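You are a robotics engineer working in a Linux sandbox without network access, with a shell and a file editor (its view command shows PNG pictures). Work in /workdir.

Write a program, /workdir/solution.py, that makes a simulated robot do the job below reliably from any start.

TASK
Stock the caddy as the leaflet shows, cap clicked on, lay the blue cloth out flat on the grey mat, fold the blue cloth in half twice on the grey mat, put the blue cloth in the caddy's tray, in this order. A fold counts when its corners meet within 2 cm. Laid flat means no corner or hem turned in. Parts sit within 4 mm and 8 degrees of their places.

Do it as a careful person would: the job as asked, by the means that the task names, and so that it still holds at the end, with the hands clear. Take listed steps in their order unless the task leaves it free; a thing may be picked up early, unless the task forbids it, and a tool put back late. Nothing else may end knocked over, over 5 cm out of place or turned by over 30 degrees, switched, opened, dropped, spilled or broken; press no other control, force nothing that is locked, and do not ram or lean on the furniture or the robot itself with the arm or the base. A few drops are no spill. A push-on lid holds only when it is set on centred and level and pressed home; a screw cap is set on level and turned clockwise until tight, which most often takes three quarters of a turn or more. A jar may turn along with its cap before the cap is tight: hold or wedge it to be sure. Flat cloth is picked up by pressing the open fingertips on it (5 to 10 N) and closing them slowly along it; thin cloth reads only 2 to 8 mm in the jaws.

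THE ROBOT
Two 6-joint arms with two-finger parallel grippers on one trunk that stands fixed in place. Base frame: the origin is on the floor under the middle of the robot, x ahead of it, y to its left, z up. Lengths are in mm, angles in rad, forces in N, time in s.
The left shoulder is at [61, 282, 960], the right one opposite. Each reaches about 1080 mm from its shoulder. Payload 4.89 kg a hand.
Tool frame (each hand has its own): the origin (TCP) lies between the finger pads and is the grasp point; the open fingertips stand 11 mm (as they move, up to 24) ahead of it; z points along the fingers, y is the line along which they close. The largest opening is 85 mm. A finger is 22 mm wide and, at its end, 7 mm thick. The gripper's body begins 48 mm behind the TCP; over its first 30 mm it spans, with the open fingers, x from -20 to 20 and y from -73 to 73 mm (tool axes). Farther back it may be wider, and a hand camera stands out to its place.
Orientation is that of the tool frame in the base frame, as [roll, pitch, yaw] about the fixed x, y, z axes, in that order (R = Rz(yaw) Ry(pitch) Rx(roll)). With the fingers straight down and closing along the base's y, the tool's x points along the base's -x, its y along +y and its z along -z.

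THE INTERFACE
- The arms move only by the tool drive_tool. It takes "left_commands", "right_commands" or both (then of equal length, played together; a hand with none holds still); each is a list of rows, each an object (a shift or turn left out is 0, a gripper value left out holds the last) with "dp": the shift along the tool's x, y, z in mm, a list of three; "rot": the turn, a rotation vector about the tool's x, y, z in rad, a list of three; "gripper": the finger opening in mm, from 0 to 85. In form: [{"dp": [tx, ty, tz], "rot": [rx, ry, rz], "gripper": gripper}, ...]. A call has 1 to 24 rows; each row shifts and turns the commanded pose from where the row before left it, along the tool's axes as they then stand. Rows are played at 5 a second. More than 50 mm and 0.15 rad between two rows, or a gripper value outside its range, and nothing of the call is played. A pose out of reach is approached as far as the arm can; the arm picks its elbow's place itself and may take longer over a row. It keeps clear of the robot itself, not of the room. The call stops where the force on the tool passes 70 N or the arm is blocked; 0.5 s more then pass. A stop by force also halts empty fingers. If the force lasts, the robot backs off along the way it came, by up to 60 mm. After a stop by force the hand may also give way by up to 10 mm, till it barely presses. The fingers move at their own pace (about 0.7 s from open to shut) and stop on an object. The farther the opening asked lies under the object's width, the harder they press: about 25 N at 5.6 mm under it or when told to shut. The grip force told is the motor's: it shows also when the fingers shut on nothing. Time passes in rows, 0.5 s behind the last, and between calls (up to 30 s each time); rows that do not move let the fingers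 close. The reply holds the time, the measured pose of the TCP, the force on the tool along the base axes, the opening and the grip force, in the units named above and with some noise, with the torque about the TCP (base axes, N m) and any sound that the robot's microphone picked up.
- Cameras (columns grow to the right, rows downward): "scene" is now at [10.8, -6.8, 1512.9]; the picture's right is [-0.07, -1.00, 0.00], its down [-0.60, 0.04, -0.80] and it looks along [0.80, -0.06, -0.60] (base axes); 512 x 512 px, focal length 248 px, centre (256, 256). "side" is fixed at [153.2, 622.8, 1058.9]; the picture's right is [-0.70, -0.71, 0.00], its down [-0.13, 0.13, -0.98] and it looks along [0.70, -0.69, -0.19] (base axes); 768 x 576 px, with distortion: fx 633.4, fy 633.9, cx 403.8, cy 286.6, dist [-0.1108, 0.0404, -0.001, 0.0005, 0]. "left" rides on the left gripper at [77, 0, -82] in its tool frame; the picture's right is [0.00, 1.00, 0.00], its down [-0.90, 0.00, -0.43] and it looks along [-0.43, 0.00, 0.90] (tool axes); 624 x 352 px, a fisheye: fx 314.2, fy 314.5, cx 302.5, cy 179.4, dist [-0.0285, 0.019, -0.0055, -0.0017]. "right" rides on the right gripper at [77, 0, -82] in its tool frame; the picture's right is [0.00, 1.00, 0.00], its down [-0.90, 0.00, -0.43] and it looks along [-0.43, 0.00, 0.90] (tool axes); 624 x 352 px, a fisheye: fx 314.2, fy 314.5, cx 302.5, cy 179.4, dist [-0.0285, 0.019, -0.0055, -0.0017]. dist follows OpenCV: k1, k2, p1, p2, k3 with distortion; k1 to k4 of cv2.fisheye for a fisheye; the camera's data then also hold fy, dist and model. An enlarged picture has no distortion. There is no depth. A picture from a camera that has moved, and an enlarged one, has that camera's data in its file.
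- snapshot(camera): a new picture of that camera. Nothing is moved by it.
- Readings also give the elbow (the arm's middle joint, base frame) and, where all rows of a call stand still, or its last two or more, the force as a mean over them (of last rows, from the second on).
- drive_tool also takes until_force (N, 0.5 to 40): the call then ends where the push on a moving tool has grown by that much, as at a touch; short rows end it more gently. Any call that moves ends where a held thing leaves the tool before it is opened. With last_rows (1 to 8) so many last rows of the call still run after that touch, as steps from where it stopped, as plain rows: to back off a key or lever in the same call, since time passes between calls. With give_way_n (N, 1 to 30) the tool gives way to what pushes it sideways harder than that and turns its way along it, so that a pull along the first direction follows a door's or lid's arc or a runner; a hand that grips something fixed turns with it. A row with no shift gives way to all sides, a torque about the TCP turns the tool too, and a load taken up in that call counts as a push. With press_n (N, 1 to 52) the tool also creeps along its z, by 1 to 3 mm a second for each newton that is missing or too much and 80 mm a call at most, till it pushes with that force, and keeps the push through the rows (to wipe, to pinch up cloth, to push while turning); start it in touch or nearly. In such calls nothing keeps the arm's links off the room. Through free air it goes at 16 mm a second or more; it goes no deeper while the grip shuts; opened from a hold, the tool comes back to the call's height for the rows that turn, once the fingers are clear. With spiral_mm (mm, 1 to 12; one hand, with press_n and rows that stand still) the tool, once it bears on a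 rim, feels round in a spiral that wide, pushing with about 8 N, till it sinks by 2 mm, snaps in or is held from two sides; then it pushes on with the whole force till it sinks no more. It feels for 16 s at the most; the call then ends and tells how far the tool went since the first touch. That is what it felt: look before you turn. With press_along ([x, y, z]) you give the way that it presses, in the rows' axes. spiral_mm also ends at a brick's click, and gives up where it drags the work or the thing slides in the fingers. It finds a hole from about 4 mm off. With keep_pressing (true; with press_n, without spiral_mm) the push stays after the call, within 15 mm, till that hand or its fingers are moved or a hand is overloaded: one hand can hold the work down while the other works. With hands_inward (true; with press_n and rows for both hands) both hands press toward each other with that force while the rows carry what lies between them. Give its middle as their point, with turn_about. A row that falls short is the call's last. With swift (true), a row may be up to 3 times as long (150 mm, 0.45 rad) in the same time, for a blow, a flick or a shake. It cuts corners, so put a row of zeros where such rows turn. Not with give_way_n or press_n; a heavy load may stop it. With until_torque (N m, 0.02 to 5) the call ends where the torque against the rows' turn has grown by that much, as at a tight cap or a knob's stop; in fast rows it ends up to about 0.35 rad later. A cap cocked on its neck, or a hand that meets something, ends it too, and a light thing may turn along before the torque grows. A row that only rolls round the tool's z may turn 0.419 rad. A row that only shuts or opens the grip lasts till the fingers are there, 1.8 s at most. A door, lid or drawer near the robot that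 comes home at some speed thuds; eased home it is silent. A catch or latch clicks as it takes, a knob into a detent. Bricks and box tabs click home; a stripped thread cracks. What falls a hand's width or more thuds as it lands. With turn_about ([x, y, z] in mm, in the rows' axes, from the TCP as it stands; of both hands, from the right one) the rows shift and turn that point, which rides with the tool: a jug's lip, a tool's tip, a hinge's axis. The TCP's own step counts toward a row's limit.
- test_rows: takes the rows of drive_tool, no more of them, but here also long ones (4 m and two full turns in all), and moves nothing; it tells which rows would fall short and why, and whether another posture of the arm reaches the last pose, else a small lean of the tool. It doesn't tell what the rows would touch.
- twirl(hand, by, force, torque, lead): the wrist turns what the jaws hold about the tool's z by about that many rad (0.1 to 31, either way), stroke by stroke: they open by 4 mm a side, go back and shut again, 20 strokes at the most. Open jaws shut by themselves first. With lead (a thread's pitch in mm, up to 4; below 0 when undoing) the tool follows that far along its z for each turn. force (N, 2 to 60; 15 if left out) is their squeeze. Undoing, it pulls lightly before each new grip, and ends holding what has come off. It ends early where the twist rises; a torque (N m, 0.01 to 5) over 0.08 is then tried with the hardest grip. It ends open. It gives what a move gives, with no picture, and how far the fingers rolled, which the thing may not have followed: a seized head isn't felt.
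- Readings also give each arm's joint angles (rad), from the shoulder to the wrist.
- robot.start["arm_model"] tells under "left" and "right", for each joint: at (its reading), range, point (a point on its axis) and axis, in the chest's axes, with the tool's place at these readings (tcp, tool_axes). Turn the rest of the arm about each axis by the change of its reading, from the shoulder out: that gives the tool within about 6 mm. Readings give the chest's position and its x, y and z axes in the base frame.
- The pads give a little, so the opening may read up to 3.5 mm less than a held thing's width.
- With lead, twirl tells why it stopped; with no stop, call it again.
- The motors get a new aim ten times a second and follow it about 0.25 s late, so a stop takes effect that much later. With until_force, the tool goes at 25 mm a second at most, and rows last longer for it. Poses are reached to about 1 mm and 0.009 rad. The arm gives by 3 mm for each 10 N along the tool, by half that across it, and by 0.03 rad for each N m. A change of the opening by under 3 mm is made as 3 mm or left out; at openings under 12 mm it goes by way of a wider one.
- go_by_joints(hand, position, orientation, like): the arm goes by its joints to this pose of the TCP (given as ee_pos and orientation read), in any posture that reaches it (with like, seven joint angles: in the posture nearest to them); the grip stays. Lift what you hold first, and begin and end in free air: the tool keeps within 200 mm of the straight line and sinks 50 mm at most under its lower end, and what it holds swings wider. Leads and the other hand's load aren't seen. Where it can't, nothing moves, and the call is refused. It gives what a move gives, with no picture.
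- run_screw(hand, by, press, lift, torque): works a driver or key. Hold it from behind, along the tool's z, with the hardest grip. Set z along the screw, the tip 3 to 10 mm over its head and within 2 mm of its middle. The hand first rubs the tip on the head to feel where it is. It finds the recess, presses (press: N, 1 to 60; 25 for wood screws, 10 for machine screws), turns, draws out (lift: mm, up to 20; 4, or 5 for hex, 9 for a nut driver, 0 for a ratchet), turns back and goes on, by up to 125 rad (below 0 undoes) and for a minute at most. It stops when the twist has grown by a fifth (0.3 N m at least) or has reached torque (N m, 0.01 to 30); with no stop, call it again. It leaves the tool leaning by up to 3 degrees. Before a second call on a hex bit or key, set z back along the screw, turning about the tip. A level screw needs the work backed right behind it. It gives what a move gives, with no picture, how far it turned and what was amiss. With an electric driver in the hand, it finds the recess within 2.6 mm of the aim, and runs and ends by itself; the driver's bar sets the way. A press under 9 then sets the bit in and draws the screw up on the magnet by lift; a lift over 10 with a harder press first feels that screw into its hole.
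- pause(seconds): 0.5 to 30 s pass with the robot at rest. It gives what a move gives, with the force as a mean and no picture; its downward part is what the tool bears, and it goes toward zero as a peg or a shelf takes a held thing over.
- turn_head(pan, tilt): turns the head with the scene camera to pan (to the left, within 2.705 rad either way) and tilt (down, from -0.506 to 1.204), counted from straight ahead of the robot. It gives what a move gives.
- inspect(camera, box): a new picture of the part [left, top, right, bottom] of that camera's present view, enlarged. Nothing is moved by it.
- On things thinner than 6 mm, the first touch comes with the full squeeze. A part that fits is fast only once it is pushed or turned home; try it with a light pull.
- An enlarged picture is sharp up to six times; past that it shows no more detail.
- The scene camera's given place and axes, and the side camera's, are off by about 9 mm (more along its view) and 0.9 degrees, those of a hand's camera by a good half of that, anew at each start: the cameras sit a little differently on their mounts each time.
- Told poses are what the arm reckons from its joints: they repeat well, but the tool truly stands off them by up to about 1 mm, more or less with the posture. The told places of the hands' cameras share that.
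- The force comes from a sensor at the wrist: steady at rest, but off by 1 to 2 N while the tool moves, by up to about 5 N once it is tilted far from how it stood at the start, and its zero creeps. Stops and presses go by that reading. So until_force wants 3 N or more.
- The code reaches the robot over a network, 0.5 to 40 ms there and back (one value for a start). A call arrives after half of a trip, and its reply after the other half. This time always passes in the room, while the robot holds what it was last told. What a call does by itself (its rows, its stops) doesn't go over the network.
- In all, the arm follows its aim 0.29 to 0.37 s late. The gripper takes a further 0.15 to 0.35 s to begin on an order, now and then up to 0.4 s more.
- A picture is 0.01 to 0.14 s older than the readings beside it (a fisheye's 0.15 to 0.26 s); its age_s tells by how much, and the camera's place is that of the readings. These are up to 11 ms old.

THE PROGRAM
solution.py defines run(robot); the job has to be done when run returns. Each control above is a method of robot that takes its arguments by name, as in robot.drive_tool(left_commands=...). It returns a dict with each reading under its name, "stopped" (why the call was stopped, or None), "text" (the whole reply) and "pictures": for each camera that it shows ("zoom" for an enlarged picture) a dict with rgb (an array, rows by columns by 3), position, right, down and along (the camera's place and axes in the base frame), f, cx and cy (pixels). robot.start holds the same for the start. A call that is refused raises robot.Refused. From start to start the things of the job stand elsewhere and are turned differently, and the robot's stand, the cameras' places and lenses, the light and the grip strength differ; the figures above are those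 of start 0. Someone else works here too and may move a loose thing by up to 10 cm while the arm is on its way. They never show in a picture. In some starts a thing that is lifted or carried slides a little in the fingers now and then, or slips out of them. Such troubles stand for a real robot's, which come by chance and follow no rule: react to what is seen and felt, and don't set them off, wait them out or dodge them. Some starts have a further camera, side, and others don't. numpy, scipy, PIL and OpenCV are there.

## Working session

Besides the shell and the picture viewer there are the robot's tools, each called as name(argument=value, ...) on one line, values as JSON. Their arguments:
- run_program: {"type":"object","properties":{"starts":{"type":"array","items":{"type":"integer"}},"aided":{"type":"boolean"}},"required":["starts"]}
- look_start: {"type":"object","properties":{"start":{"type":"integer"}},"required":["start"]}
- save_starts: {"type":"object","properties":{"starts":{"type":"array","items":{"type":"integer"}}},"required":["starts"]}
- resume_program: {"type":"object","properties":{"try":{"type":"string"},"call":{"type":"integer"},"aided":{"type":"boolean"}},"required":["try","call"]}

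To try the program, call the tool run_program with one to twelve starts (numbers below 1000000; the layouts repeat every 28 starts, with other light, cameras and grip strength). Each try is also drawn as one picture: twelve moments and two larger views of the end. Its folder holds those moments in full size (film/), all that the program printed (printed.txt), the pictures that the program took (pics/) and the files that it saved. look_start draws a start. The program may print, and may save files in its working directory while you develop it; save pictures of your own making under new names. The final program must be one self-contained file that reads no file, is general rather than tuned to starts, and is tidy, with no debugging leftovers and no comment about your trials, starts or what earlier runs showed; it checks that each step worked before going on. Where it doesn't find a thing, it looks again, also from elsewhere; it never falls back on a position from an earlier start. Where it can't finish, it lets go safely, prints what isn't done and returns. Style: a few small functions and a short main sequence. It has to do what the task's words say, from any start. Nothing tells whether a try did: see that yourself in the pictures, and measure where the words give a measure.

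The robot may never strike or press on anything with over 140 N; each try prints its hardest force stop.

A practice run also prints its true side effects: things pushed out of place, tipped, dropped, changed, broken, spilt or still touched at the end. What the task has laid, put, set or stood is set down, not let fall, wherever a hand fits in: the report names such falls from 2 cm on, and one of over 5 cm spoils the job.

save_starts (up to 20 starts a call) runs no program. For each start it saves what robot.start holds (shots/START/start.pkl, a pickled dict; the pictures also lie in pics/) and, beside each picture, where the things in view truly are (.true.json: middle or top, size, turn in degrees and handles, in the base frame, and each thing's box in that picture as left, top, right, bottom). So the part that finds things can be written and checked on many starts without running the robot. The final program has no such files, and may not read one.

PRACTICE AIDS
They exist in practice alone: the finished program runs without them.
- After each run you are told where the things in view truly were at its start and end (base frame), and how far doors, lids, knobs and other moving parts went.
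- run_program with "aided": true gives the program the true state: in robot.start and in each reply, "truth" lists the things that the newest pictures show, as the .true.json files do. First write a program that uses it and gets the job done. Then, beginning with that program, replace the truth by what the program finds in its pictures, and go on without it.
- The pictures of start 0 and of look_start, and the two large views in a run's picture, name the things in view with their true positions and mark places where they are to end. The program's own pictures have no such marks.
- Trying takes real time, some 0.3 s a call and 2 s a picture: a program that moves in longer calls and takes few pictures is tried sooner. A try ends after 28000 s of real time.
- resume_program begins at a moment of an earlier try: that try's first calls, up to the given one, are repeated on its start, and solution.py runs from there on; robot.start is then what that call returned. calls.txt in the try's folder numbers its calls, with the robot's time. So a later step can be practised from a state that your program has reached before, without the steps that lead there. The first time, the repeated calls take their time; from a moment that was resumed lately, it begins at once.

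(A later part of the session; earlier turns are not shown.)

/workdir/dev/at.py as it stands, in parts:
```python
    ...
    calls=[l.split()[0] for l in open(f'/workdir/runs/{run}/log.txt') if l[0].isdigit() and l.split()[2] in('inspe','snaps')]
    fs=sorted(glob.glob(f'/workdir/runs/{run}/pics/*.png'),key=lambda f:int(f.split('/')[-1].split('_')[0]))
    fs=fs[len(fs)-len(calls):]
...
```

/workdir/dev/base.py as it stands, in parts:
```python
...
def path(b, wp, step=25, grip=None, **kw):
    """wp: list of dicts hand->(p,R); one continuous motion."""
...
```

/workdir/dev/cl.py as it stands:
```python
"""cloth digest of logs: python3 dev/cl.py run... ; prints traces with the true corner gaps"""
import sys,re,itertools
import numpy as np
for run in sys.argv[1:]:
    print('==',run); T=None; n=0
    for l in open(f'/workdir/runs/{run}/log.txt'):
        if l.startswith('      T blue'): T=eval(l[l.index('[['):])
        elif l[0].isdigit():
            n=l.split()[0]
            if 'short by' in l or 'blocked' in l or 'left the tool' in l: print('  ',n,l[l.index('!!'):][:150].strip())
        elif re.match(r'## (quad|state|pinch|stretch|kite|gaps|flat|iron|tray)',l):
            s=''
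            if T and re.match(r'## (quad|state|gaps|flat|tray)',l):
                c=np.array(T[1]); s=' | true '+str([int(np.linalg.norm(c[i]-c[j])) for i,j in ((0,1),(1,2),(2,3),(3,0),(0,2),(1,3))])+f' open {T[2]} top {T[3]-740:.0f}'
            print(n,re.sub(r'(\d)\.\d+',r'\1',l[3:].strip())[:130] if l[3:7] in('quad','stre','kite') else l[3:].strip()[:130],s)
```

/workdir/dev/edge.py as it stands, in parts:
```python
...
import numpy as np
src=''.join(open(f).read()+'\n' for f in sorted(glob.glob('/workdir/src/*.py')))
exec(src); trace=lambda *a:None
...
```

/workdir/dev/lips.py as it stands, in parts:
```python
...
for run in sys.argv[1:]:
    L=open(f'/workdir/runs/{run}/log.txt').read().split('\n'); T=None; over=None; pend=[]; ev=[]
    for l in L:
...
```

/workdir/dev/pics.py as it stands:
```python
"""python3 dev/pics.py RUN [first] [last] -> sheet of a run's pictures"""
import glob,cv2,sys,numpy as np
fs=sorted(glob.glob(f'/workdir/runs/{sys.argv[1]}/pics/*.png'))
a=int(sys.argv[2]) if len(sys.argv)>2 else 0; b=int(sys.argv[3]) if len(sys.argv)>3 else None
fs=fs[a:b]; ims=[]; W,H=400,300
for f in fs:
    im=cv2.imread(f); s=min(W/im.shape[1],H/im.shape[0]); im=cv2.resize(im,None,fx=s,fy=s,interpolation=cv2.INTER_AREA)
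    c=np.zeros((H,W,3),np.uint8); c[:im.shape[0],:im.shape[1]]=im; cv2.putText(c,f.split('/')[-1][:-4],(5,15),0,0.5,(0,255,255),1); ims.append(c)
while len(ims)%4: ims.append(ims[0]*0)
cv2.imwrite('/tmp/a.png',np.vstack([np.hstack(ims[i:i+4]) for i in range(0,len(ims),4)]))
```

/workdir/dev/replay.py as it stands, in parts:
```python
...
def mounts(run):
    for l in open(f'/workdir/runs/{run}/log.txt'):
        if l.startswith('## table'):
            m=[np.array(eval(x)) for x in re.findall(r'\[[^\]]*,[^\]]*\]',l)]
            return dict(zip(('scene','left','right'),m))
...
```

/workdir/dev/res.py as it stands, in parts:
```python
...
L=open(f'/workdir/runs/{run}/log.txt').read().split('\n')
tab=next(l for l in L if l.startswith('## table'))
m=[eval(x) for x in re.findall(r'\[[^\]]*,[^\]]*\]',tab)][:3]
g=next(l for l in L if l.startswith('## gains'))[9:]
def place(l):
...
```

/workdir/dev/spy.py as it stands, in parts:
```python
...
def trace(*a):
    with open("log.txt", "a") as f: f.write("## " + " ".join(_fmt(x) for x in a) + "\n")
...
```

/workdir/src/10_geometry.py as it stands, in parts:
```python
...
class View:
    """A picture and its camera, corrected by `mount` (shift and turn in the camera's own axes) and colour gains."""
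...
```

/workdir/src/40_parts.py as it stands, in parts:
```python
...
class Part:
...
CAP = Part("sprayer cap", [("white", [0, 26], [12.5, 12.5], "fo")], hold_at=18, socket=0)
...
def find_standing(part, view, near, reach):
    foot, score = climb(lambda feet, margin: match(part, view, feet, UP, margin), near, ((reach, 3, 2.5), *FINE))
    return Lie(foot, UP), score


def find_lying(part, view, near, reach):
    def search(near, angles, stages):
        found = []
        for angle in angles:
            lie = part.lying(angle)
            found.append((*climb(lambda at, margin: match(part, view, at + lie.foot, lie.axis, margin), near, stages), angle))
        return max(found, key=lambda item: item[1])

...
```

```bash
cd /workdir; sed -n 125,215p runs/028_start5/log.txt | cut -c1-330 | grep -vE "inspe|snaps"; n=$(ls runs/028_start5/pics/*.png | wc -l); python3 dev/pics.py 028_start5 $((n-16)) $((n-4))
```

```text
      T screen cleaner [[908.0, -291.0, 791.0], 0]
## gap -0.100
84 154.7 drive right=2 r[907.8, -291.8, 798.7] F[-0.2, 0.6, 0.1] w43.3 g0.0
      T screen cleaner [[908.0, -291.0, 790.0], 0]
85 157.1 drive right=9 r[907.0, -292.0, 889.2] F[0.5, 0.5, -0.3] w43.3 g0.0
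86 158.3 drive right=3 r[907.9, -291.7, 888.9] F[0.4, 0.8, -0.1] w43.3 g0.1
87 159.9 drive right=5 r[907.0, -290.6, 905.2] F[0.0, 0.0, -0.4] w70.4 g0.0
88 161.1 drive right=3 r[908.2, -291.7, 905.2] F[0.2, 0.6, 0.1] w70.4 g0.0
## home screen cleaner [-0.5  -0.75  0.  ] 0.506
90 164.7 drive right=14 r[600.0, -480.8, 1098.7] F[0.7, 0.4, -0.6] w70.4 g0.0
91 169.2 drive left=15 l[859.9, 166.3, 889.0] F[0.4, 0.0, -0.1] w43.3 g0.0
92 170.4 drive left=3 l[860.9, 166.5, 890.0] F[1.1, 0.6, -0.4] w43.3 g0.0
## spot dust blower ([856.02 277.69 739.56], [0. 0. 1.]) 0.751
## spot lens brush ([899.02 216.69 739.56], [0. 0. 1.]) 0.873
## spot sprayer cap ([864.52 166.19 739.56], [0. 0. 1.]) 0.787
## grasp left sprayer cap [862.23 165.58 768.24] 0.262 [-0.3   0.   -0.96]
95 172.4 drive left=6 l[862.5, 164.9, 889.6] F[0.7, 0.0, -0.7] w43.3 g0.0
96 173.6 drive left=3 l[862.6, 166.0, 889.6] F[0.2, 0.5, -0.8] w43.3 g0.1
97 179.0 drive left=24 until_force=8 l[862.6, 166.4, 773.7] F[0.0, 0.1, 0.2] w43.3 g0.0
98 180.4 drive left=4 until_force=8 l[862.9, 166.2, 768.9] F[0.0, -0.1, -0.9] w43.3 g0.1
99 181.6 drive left=3 l[861.5, 165.1, 767.9] F[0.1, 0.3, -0.4] w43.3 g0.1
100 183.2 drive left=2 l[861.4, 165.2, 768.2] F[0.3, 0.5, -0.2] w24.4 g41.6
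101 185.0 drive left=15 l[823.0, 70.9, 787.4] F[0.0, 0.4, -1.0] w0.0 g24.9 !! stopped in row 7 (left hand): the held thing left the tool; the commanded pose is now the measured one |  {'stopped in row 7 (left hand)': 'the held thing left the tool; the commanded pose is now the measured one'}
      T sprayer cap [[859.0, 101.0, 752.0], 88]
## stand False [ 42.38 102.27  19.2 ]
102 186.6 drive left=2 l[822.8, 70.5, 787.4] F[0.2, 0.7, -0.7] w43.5 g0.1
103 189.0 drive left=9 l[823.0, 70.3, 889.2] F[-0.1, 0.2, -0.7] w43.5 g0.0
104 192.2 drive left=13 l[600.0, 479.8, 1100.7] F[0.5, 0.1, -0.4] w43.5 g0.0
## caddy ([ 774.77 -373.56  739.56], 0.007) 0.859
## spot dust blower ([857.27 278.44 739.56], [0. 0. 1.]) 0.817
## spot swab tube ([1004.02  360.69  739.56], [0. 0. 1.]) 0.828
## spot lens brush ([901.02 216.44 739.56], [0. 0. 1.]) 0.701
## spot sprayer cap ([854.31 113.25 752.06], [ 0.22 -0.98  0.  ]) 0.802
107 198.3 drive right=20 r[858.3, 90.7, 889.7] F[0.5, -0.5, -1.1] w43.3 g0.1
108 199.5 drive right=3 r[859.9, 90.4, 889.4] F[0.4, 0.0, -1.1] w43.3 g0.1
## spot dust blower ([855.52 277.44 739.56], [0. 0. 1.]) 0.716
## spot lens brush ([898.27 216.44 739.56], [0. 0. 1.]) 0.787
## spot sprayer cap ([857.77  98.94 739.56], [0. 0. 1.]) 0.657
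111 200.8 drive right=17 r[857.7, 90.1, 889.5] F[0.7, 0.3, -0.8] w43.3 g0.2 !!  |  {'right hand out of reach, approached as far as the arm can': 'row 2 (row 2: joint 3 at its end (1 is at the shoulder); short by 1.0 mm and 0.105 rad)'}
## spot dust blower ([854.52 277.19 739.56], [0. 0. 1.]) 0.537
## spot lens brush ([897.52 216.69 739.56], [0. 0. 1.]) 0.756
## spot sprayer cap ([854.77 102.69 739.56], [0. 0. 1.]) 0.334
## spot sprayer cap ([853.06 113.   752.06], [ 0.22 -0.98  0.  ]) 0.772
114 202.5 drive right=4 r[858.5, 89.9, 889.4] F[0.3, 0.1, -1.4] w43.3 g0.1
## spot dust blower ([855.52 277.19 739.56], [0. 0. 1.]) 0.700
## spot lens brush ([898.27 216.44 739.56], [0. 0. 1.]) 0.794
## spot sprayer cap ([857.52 101.19 739.56], [0. 0. 1.]) 0.594
117 203.6 drive right=17 r[856.5, 89.9, 889.0] F[0.3, 0.0, -0.6] w43.3 g0.0 !!  |  {'right hand out of reach, approached as far as the arm can': 'row 2 (row 2: joint 3 at its end (1 is at the shoulder); short by 2.0 mm and 0.122 rad)'}
## spot dust blower ([854.77 276.19 739.56], [0. 0. 1.]) 0.535
## spot lens brush ([897.52 215.94 739.56], [0. 0. 1.]) 0.759
## spot sprayer cap ([857.27  99.19 739.56], [0. 0. 1.]) 0.372
## spot sprayer cap ([859.48  86.89 752.06], [-0.22  0.98  0.  ]) 0.782
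120 205.0 drive right=16 r[854.0, 89.0, 914.2] F[0.2, 0.3, 0.0] w43.3 g0.1 !!  |  {'right hand out of reach, approached as far as the arm can': 'row 2 (row 2: joint 3 at its end (1 is at the shoulder); short by 26.0 mm and 0.0 rad)'}
## caddy ([1025.75 -433.42  739.56], -2.977) 0.373
## caddy None 0.000
## caddy None 0.000
124 206.7 drive right=19 r[852.4, 88.5, 932.8] F[0.6, -0.3, -1.1] w85.3 g0.1 !!  |  {'right hand out of reach, approached as far as the arm can': 'row 1 (row 1: joint 3 at its end (1 is at the shoulder); short by 19.0 mm and 0.0 rad)'}
125 207.5 drive right=24 r[850.4, 87.7, 950.4] F[0.2, 0.5, -0.4] w85.3 g0.0 !!  |  {'right hand out of reach, approached as far as the arm can': 'row 1 (row 1: joint 3 at its end (1 is at the shoulder); short by 10.0 mm and 0.0 rad)'}
126 210.9 drive right=14 r[599.5, -480.7, 1099.8] F[0.4, 0.4, 0.5] w85.3 g0.0
127 214.5 drive right=15 r[741.4, -49.5, 1072.5] F[-0.5, 0.3, 0.1] w85.3 g0.0
128 215.7 drive right=3 r[741.2, -50.6, 1074.6] F[-0.2, 0.1, -0.2] w85.3 g0.1
## caddy None 0.000
130 218.6 drive right=11 r[797.9, -153.2, 1074.5] F[-0.1, -0.2, -0.3] w85.3 g0.1
## caddy None 0.000
132 221.6 drive right=8 r[599.9, -479.6, 1099.5] F[-0.3, 0.3, 0.3] w85.3 g0.1
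133 224.2 drive left=10 l[820.3, 349.2, 1057.8] F[-0.4, 0.4, 0.0] w85.3 g0.0
134 225.4 drive left=3 l[821.3, 348.9, 1057.8] F[-0.3, 0.4, 0.6] w85.3 g0.1
## caddy None 0.000
136 228.3 drive left=11 l[840.5, 386.4, 1057.1] F[-0.2, 0.1, -0.4] w85.3 g0.1
137 229.5 drive left=3 l[840.2, 385.4, 1058.1] F[-0.6, 0.9, -0.5] w85.3 g0.0
## caddy None 0.000
```

View /tmp/a.png

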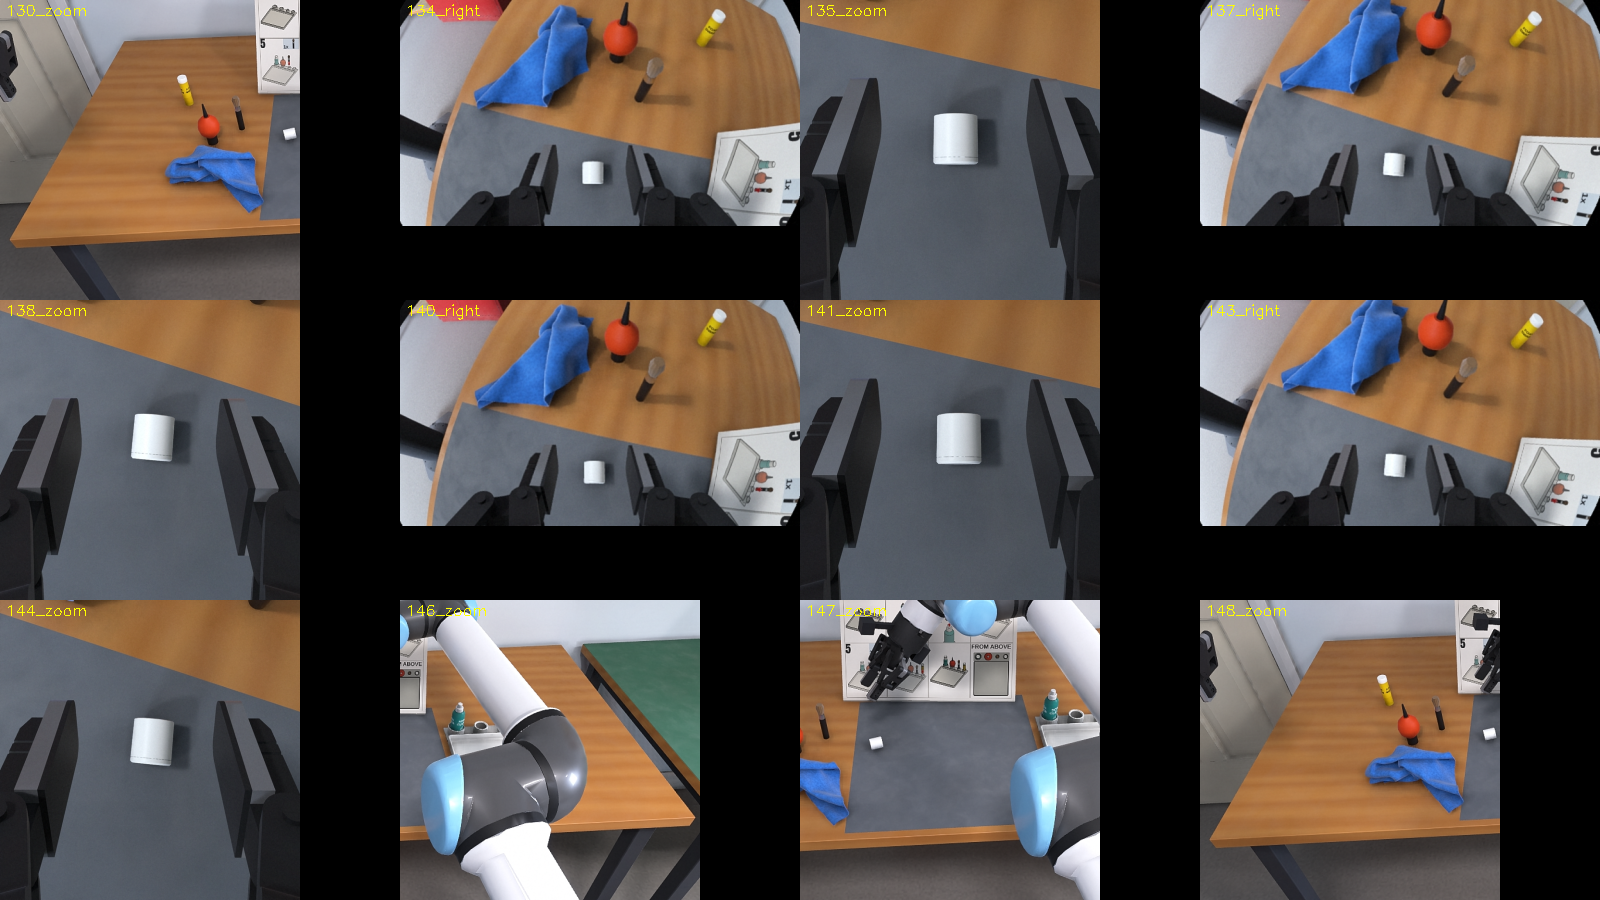

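```bash
cd /workdir; grep -n "grasp right sprayer" runs/028_start16/log.txt | head; n=$(grep -n "grasp right sprayer" runs/028_start16/log.txt | head -1 | cut -d: -f1); sed -n "$n,$((n+75))p" runs/028_start16/log.txt | grep -vE "inspe|snaps" | cut -c1-230
```

```text
174:## grasp right sprayer cap [785.27 -30.13 767.36] 1.571 [-0.  0. -1.]
## grasp right sprayer cap [785.27 -30.13 767.36] 1.571 [-0.  0. -1.]
119 219.0 drive right=4 r[785.7, -30.6, 891.6] F[0.5, 0.2, -0.1] w43.2 g0.2
120 220.2 drive right=3 r[785.4, -30.7, 890.5] F[0.3, 0.4, 0.3] w43.2 g0.1
121 225.8 drive right=24 until_force=8 r[785.6, -29.8, 773.4] F[0.0, 0.1, 0.7] w43.2 g0.1
122 227.2 drive right=4 until_force=8 r[785.5, -29.7, 768.4] F[0.5, 0.1, 0.4] w43.2 g0.1
123 228.6 drive right=3 r[784.7, -29.7, 767.3] F[0.8, -0.4, 1.0] w43.2 g0.0
124 230.2 drive right=2 r[784.6, -29.8, 767.2] F[0.0, 0.0, 0.3] w24.0 g42.6
      T sprayer cap [[784.0, -30.0, 753.0], 0]
125 234.8 drive right=19 r[839.5, -289.5, 806.2] F[0.5, 0.3, 0.6] w24.0 g42.6
      T sprayer cap [[839.0, -289.0, 792.0], 0]
126 236.1 drive right=3 r[838.8, -288.6, 807.0] F[0.2, 0.5, 0.6] w24.0 g43.4
      T sprayer cap [[838.0, -288.0, 793.0], 0]
## follow ([ 775.49 -372.18  740.86], -0.007) 0.587 0.581
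128 239.4 drive right=11 r[908.9, -289.3, 887.5] F[0.0, -0.1, 1.0] w24.0 g42.7
      T sprayer cap [[909.0, -289.0, 873.0], 0]
129 240.7 drive right=3 r[909.0, -288.4, 888.6] F[0.5, 0.2, 1.0] w24.0 g43.0
      T sprayer cap [[909.0, -288.0, 874.0], 0]
130 242.2 drive right=4 r[908.9, -289.5, 888.7] F[0.1, 0.4, 0.9] w24.0 g42.7
      T sprayer cap [[908.0, -289.0, 874.0], 0]
131 243.5 drive right=3 r[909.0, -288.5, 888.3] F[0.2, 0.4, 1.1] w24.0 g43.0
      T sprayer cap [[909.0, -288.0, 874.0], 0]
132 246.2 drive right=13 until_force=8 r[909.7, -289.1, 852.1] F[-0.5, -0.3, 2.0] w24.0 g42.8 !! stopped in row 11 (right hand): the force on the tool changed by as much as was asked; the commanded pose now  |  {'stopped in row 11
      T screen cleaner [[909.0, -290.0, 791.0], 1]
      T sprayer cap [[909.0, -289.0, 838.0], 0]
## gap 8.900
133 260.7 drive right=2 press_n=9 spiral_mm=5 r[914.1, -287.8, 843.6] F[-0.7, -0.1, 0.0] w24.0 g43.5 !! stopped in row 2 (right hand): it sank and bears again, or is held from two sides; the commanded pose is now t |  {'the right 
      T screen cleaner [[913.0, -288.0, 791.0], 1]
      T sprayer cap [[914.0, -287.0, 830.0], 0]
      T screen care caddy [[803.0, -370.0, 753.0], 0]
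## gap after spiral 0.400
134 261.6 drive right=1 until_force=10 r[914.2, -287.7, 844.1] F[-0.6, 0.1, -0.3] w24.0 g43.0
      T screen cleaner [[914.0, -287.0, 791.0], 0]
135 263.4 drive right=2 r[915.3, -287.7, 844.0] F[0.2, 0.6, 0.5] w38.7 g0.0
      T screen cleaner [[914.0, -288.0, 790.0], 0]
      T sprayer cap [[914.0, -288.0, 829.0], 0]
136 265.6 drive right=7 r[914.3, -287.8, 903.7] F[0.6, 0.5, 0.3] w38.7 g0.1
137 266.9 drive right=3 r[915.6, -286.9, 904.4] F[0.0, 0.6, 0.4] w38.7 g0.0
138 268.4 drive right=4 r[908.9, -289.3, 905.7] F[1.2, -0.1, 0.8] w70.1 g0.1
## home sprayer cap [5.75 1.75 0.  ] 0.797
140 272.0 drive right=14 r[599.0, -479.9, 1098.8] F[0.8, 0.1, 0.4] w70.1 g0.0
## caddy ([ 780.24 -369.43  740.86], 0.004) 0.838
## spot dust blower ([901.99 281.32 740.86], [0. 0. 1.]) 0.450
## spot swab tube ([871.49 367.82 740.86], [0. 0. 1.]) 0.713
## spot lens brush ([942.74 192.57 740.86], [0. 0. 1.]) 0.683
## spot sprayer cap ([1056.99  247.32  740.86], [0. 0. 1.]) 0.258
## spot dust blower ([1115.74  162.82  740.86], [0. 0. 1.]) 0.196
## spot sprayer cap ([1016.74 -149.18  740.86], [0. 0. 1.]) 0.281
## spot dust blower ([1012.24 -662.43  744.86], [0. 0. 1.]) 0.066
## spot sprayer cap ([1015.24 -319.18  744.86], [0. 0. 1.]) 0.291
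145 281.1 drive left=10 l[823.0, 350.7, 1057.8] F[-0.1, 0.3, 0.3] w85.1 g0.1
146 282.4 drive left=3 l[822.8, 349.5, 1059.6] F[0.1, 0.3, 0.3] w85.1 g0.0
## spot dust blower ([897.49 281.07 740.86], [0. 0. 1.]) 0.286
## spot sprayer cap ([1097.49  112.32  740.86], [0. 0. 1.]) 0.598
148 285.6 drive left=6 l[599.4, 479.9, 1099.7] F[-0.2, 0.1, 0.0] w85.1 g0.0
## caddy ([ 779.74 -368.93  740.86], -0.004) 0.846
## spot dust blower ([901.99 281.32 740.86], [0. 0. 1.]) 0.460
## spot swab tube ([871.74 367.82 740.86], [0. 0. 1.]) 0.737
## spot lens brush ([943.99 192.82 740.86], [0. 0. 1.]) 0.664
## spot sprayer cap ([1056.74  247.07  740.86], [0. 0. 1.]) 0.269
## spot dust blower ([1115.74  162.82  740.86], [0. 0. 1.]) 0.196
## spot sprayer cap ([1016.74 -149.18  740.86], [0. 0. 1.]) 0.281
## spot dust blower ([1029.74 -655.68  744.86], [0. 0. 1.]) 0.081
## spot sprayer cap ([1015.24 -319.18  744.86], [0. 0. 1.]) 0.290
153 294.7 drive left=10 l[822.6, 349.7, 1058.6] F[0.5, -0.5, -0.3] w85.1 g0.1
```

```bash
cd /workdir; cat > dev/off.py <<'EOF'
"""offline helpers: load src and a run's pictures"""
import glob,json,re,cv2,numpy as np
G={}
exec(''.join(open(f).read()+'\n' for f in sorted(glob.glob('/workdir/src/*.py')))+'\ndef trace(*a): pass\n',G); globals().update(G)
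def load(run):
    L=open(f'/workdir/runs/{run}/log.txt').read().split('\n')
    m=[np.array(eval(x)) for x in re.findall(r'\[[^\]]*,[^\]]*\]',next(l for l in L if l.startswith('## table')))][:3]
    g=eval(next(l for l in L if l.startswith('## gains'))[9:]); mounts=dict(zip(('scene','left','right'),m))
    calls=[(l.split()[0],l.split()[3][7:]) for l in L if l[:1].isdigit() and l.split()[2] in('inspe','snaps')]
    fs=sorted(glob.glob(f'/workdir/runs/{run}/pics/*.png'),key=lambda f:int(f.split('/')[-1].split('_')[0]))
    fs=fs[len(fs)-len(calls):]
    def view(call):
        k=[c for c,_ in calls].index(str(call)); f=fs[k]; d=json.load(open(f[:-4]+'.json')); d['rgb']=cv2.imread(f)[...,::-1]
        return View(d,mounts[calls[k][1]],np.array(g[calls[k][1]]))
    return L,view
EOF
cat > /tmp/t.py <<'EOF'
import sys; sys.path.insert(0,'/workdir/dev')
from off import *
import os
for run in sorted(os.path.basename(d) for d in glob.glob('/workdir/runs/028_*')):
    L,view=load(run); last=None; out=[]
    for l in L:
        if l[:1].isdigit(): last=l
        elif l.startswith('## spot sprayer') and 'inspe' in last and float(l.split()[-1])>0.5:
            p=np.array([float(x) for x in re.search(r'\(\[([^\]]*)\]',l)[1].split()]); p[2]=min(p[2],740.)
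            v=view(last.split()[0]); a=find_standing(CAP,v,p,12)[1]; b=find_lying(CAP,v,p,20)[1]
            out.append(f"{last.split()[3][7]}{a:.2f}/{b:.2f}")
    print(run,*out[:9])
EOF
python3 /tmp/t.py
```

```text
028_start0 s0.58/0.48 l0.85/0.54 r0.88/0.45
028_start1 s0.70/0.64 l0.87/0.48 r0.88/0.43
028_start12 s0.69/0.64 l0.89/0.39 r0.92/0.42
028_start16 s0.62/0.58 l0.86/0.39 r0.85/0.39
028_start2 s0.71/0.62 l0.85/0.45 r0.91/0.26
028_start22 s0.67/0.61 l0.86/0.54 r0.89/0.41
028_start3 s0.60/0.61 l0.84/0.31 r0.86/0.41
028_start4 s0.60/0.54 l0.79/0.27 r0.89/0.44
028_start5 s0.72/0.67 l0.79/0.43 s0.41/0.79 r0.66/0.79 r0.33/0.77 r0.58/0.60 r0.38/0.77
028_start6 s0.64/0.62 l0.86/0.36 r0.91/0.42
028_start7 s0.65/0.58 l0.77/0.27 l0.73/0.24 r0.88/0.42
028_start9 s0.69/0.71 l0.87/0.39 r0.89/0.26 s0.79/0.80 r0.87/0.30
```

```bash
cd /workdir; for d in runs/07[01]_* runs/06[5-9]_*; do python3 dev/cl.py $(basename $d) | grep -E " gaps" | sed -E 's/([0-9]+)\.[0-9]+([] ])/\1\2/g; s/ +/ /g; s/open [0-9.]* //' | sed "s/^/$(basename $d | cut -c2-3,10-) /" ; done | cut -c1-140
```

```text
7016 57 gaps 1 [297 141 300 149] [3 3 2 1 ] | true [6, 294, 7, 296, 298, 292] top 17
7016 84 gaps 1 [149 150 155 153] [4 4 2 5 ] | true [3, 8, 7, 7, 6, 6] top 16
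7016 108 gaps 1 [152 148 154 155] [2 2 7 3] | true [3, 4, 10, 10, 3, 9] top 19
7110 148 gaps 1 [299 150 299 141] [4 3 3 3. ] | true [12, 294, 6, 296, 294, 296] top 17
7110 175 gaps 1 [161 151 160 154] [3 6 6 8] | true [14, 20, 3, 21, 24, 18] top 18
7110 200 gaps 1 [141 152 155 163] [2 4 8 4] | true [11, 17, 6, 20, 24, 12] top 23
7112 148 gaps 1 [297 142 300 149] [2 2 2 2] | true [7, 295, 7, 295, 296, 294] top 16
7112 175 gaps 1 [142 151 163 153] [3 5 5 5] | true [2, 11, 9, 10, 10, 9] top 19
7112 200 gaps 1 [152 148 152 153] [3 1 6 4] | true [5, 6, 8, 7, 5, 4] top 21
7113 206 gaps 1 [296 148 302 144] [4 3 3 1] | true [10, 293, 11, 297, 297, 293] top 16
7113 233 gaps 1 [143 150 157 153] [3 7 6. 7] | true [6, 10, 9, 7, 11, 8] top 19
7113 258 gaps 1 [141 148 149 154] [3 2 5 3] | true [2, 4, 10, 8, 6, 7] top 22
7117 219 gaps 1 [296 148 300 143] [1 3 2 4] | true [6, 297, 8, 295, 297, 295] top 16
7117 246 gaps 1 [151 148 159 149] [4 4 4 5] | true [4, 14, 6, 13, 14, 11] top 20
7117 270 gaps 1 [145 150 151 150] [5 2. 9 4] | true [5, 5, 7, 7, 6, 5] top 23
7118 148 gaps 1 [297 141 301 150] [2 2 2 3] | true [6, 296, 6, 296, 300, 292] top 16
7118 175 gaps 1 [154. 151 158 152] [2 4 2 3] | true [5, 6, 7, 9, 6, 5] top 15
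7118 199 gaps 1 [150 148 155 157] [2 2 8 2] | true [5, 6, 9, 10, 3, 12] top 20
7119 149 gaps 1 [298 146 301 149] [2 3 3 4] | true [12, 294, 11, 296, 298, 292] top 15
7119 176 gaps 1 [154 148 152 157] [2 9 7 9] | true [10, 9, 12, 14, 17, 7] top 21
7119 201 gaps 1 [148 149 153 156] [2 1 5 3] | true [4, 4, 12, 12, 8, 11] top 20
715 147 gaps 1 [297 142 302 148] [2 3 2 3] | true [5, 294, 5, 295, 295, 294] top 17
715 174 gaps 1 [151 150 157 149] [7 4 3 6] | true [2, 12, 8, 12, 11, 12] top 20
715 199 gaps 1 [147 148 152 153] [2 1 5 4] | true [3, 2, 6, 5, 5, 5] top 22
718 152 gaps 1 [297 143 300 148] [3 2 2 2] | true [6, 295, 10, 296, 294, 297] top 16
718 179 gaps 1 [150 151 154 149] [3 4 2 3 ] | true [2, 6, 10, 11, 6, 9] top 16
718 203 gaps 1 [153 148 153 155] [3 2 7 4] | true [3, 1, 9, 9, 3, 10] top 18
6516 1 gaps 0 [292 294 291 292] [1 5 4 2] 
6516 15 gaps 1 [297 292 297 294] [4 3 5 2] | true [294, 287, 291, 292, 417, 405] top 9
6516 36 gaps 1 [147 299 149 295] [ 3 12 5 2] | true [6, 289, 4, 294, 295, 288] top 19
6516 50 gaps 1 [292 146 310 146] [2 7 9 2] | true [5, 287, 4, 290, 292, 285] top 19
6516 71 gaps 1 [145 150 161 149] [2 4 3 4] | true [6, 8, 4, 3, 6, 8] top 19
6616 1 gaps 1 [145 150 161 149] [2 4 2 3 ] 
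6616 19 gaps 1 [142 159 154 169] [ 6 13 12 2] | true [23, 18, 5, 2, 6, 23] top 29
6716 1 gaps 1 [145 150 161 149] [2 4 3 3] 
6716 13 gaps 1 [161 151 158 149] [5 2 2 4] | true [6, 8, 4, 3, 6, 8] top 19
6716 31 gaps 1 [161 155 155 144. ] [3 3 6 7] | true [4, 16, 19, 3, 20, 5] top 28
6816 1 gaps 1 [145 150 161 149 ] [2 4 3 3] 
6816 14 gaps 1 [153 149 158 150] [7 1 2 2] | true [5, 7, 4, 1, 5, 6] top 18
6816 35 gaps 1 [157 149 164 149] [4 3 4 2] | true [11, 12, 6, 1, 6, 12] top 24
6916 1 gaps 1 [145 150 161 149 ] [2 4 3 3] 
6916 13 gaps 1 [150 146 166 152] [4 4 2 2] | true [6, 8, 5, 3, 7, 8] top 19
6916 34 gaps 1 [150 149 158 155] [3 7 3 4] | true [4, 7, 6, 5, 10, 2] top 22
```

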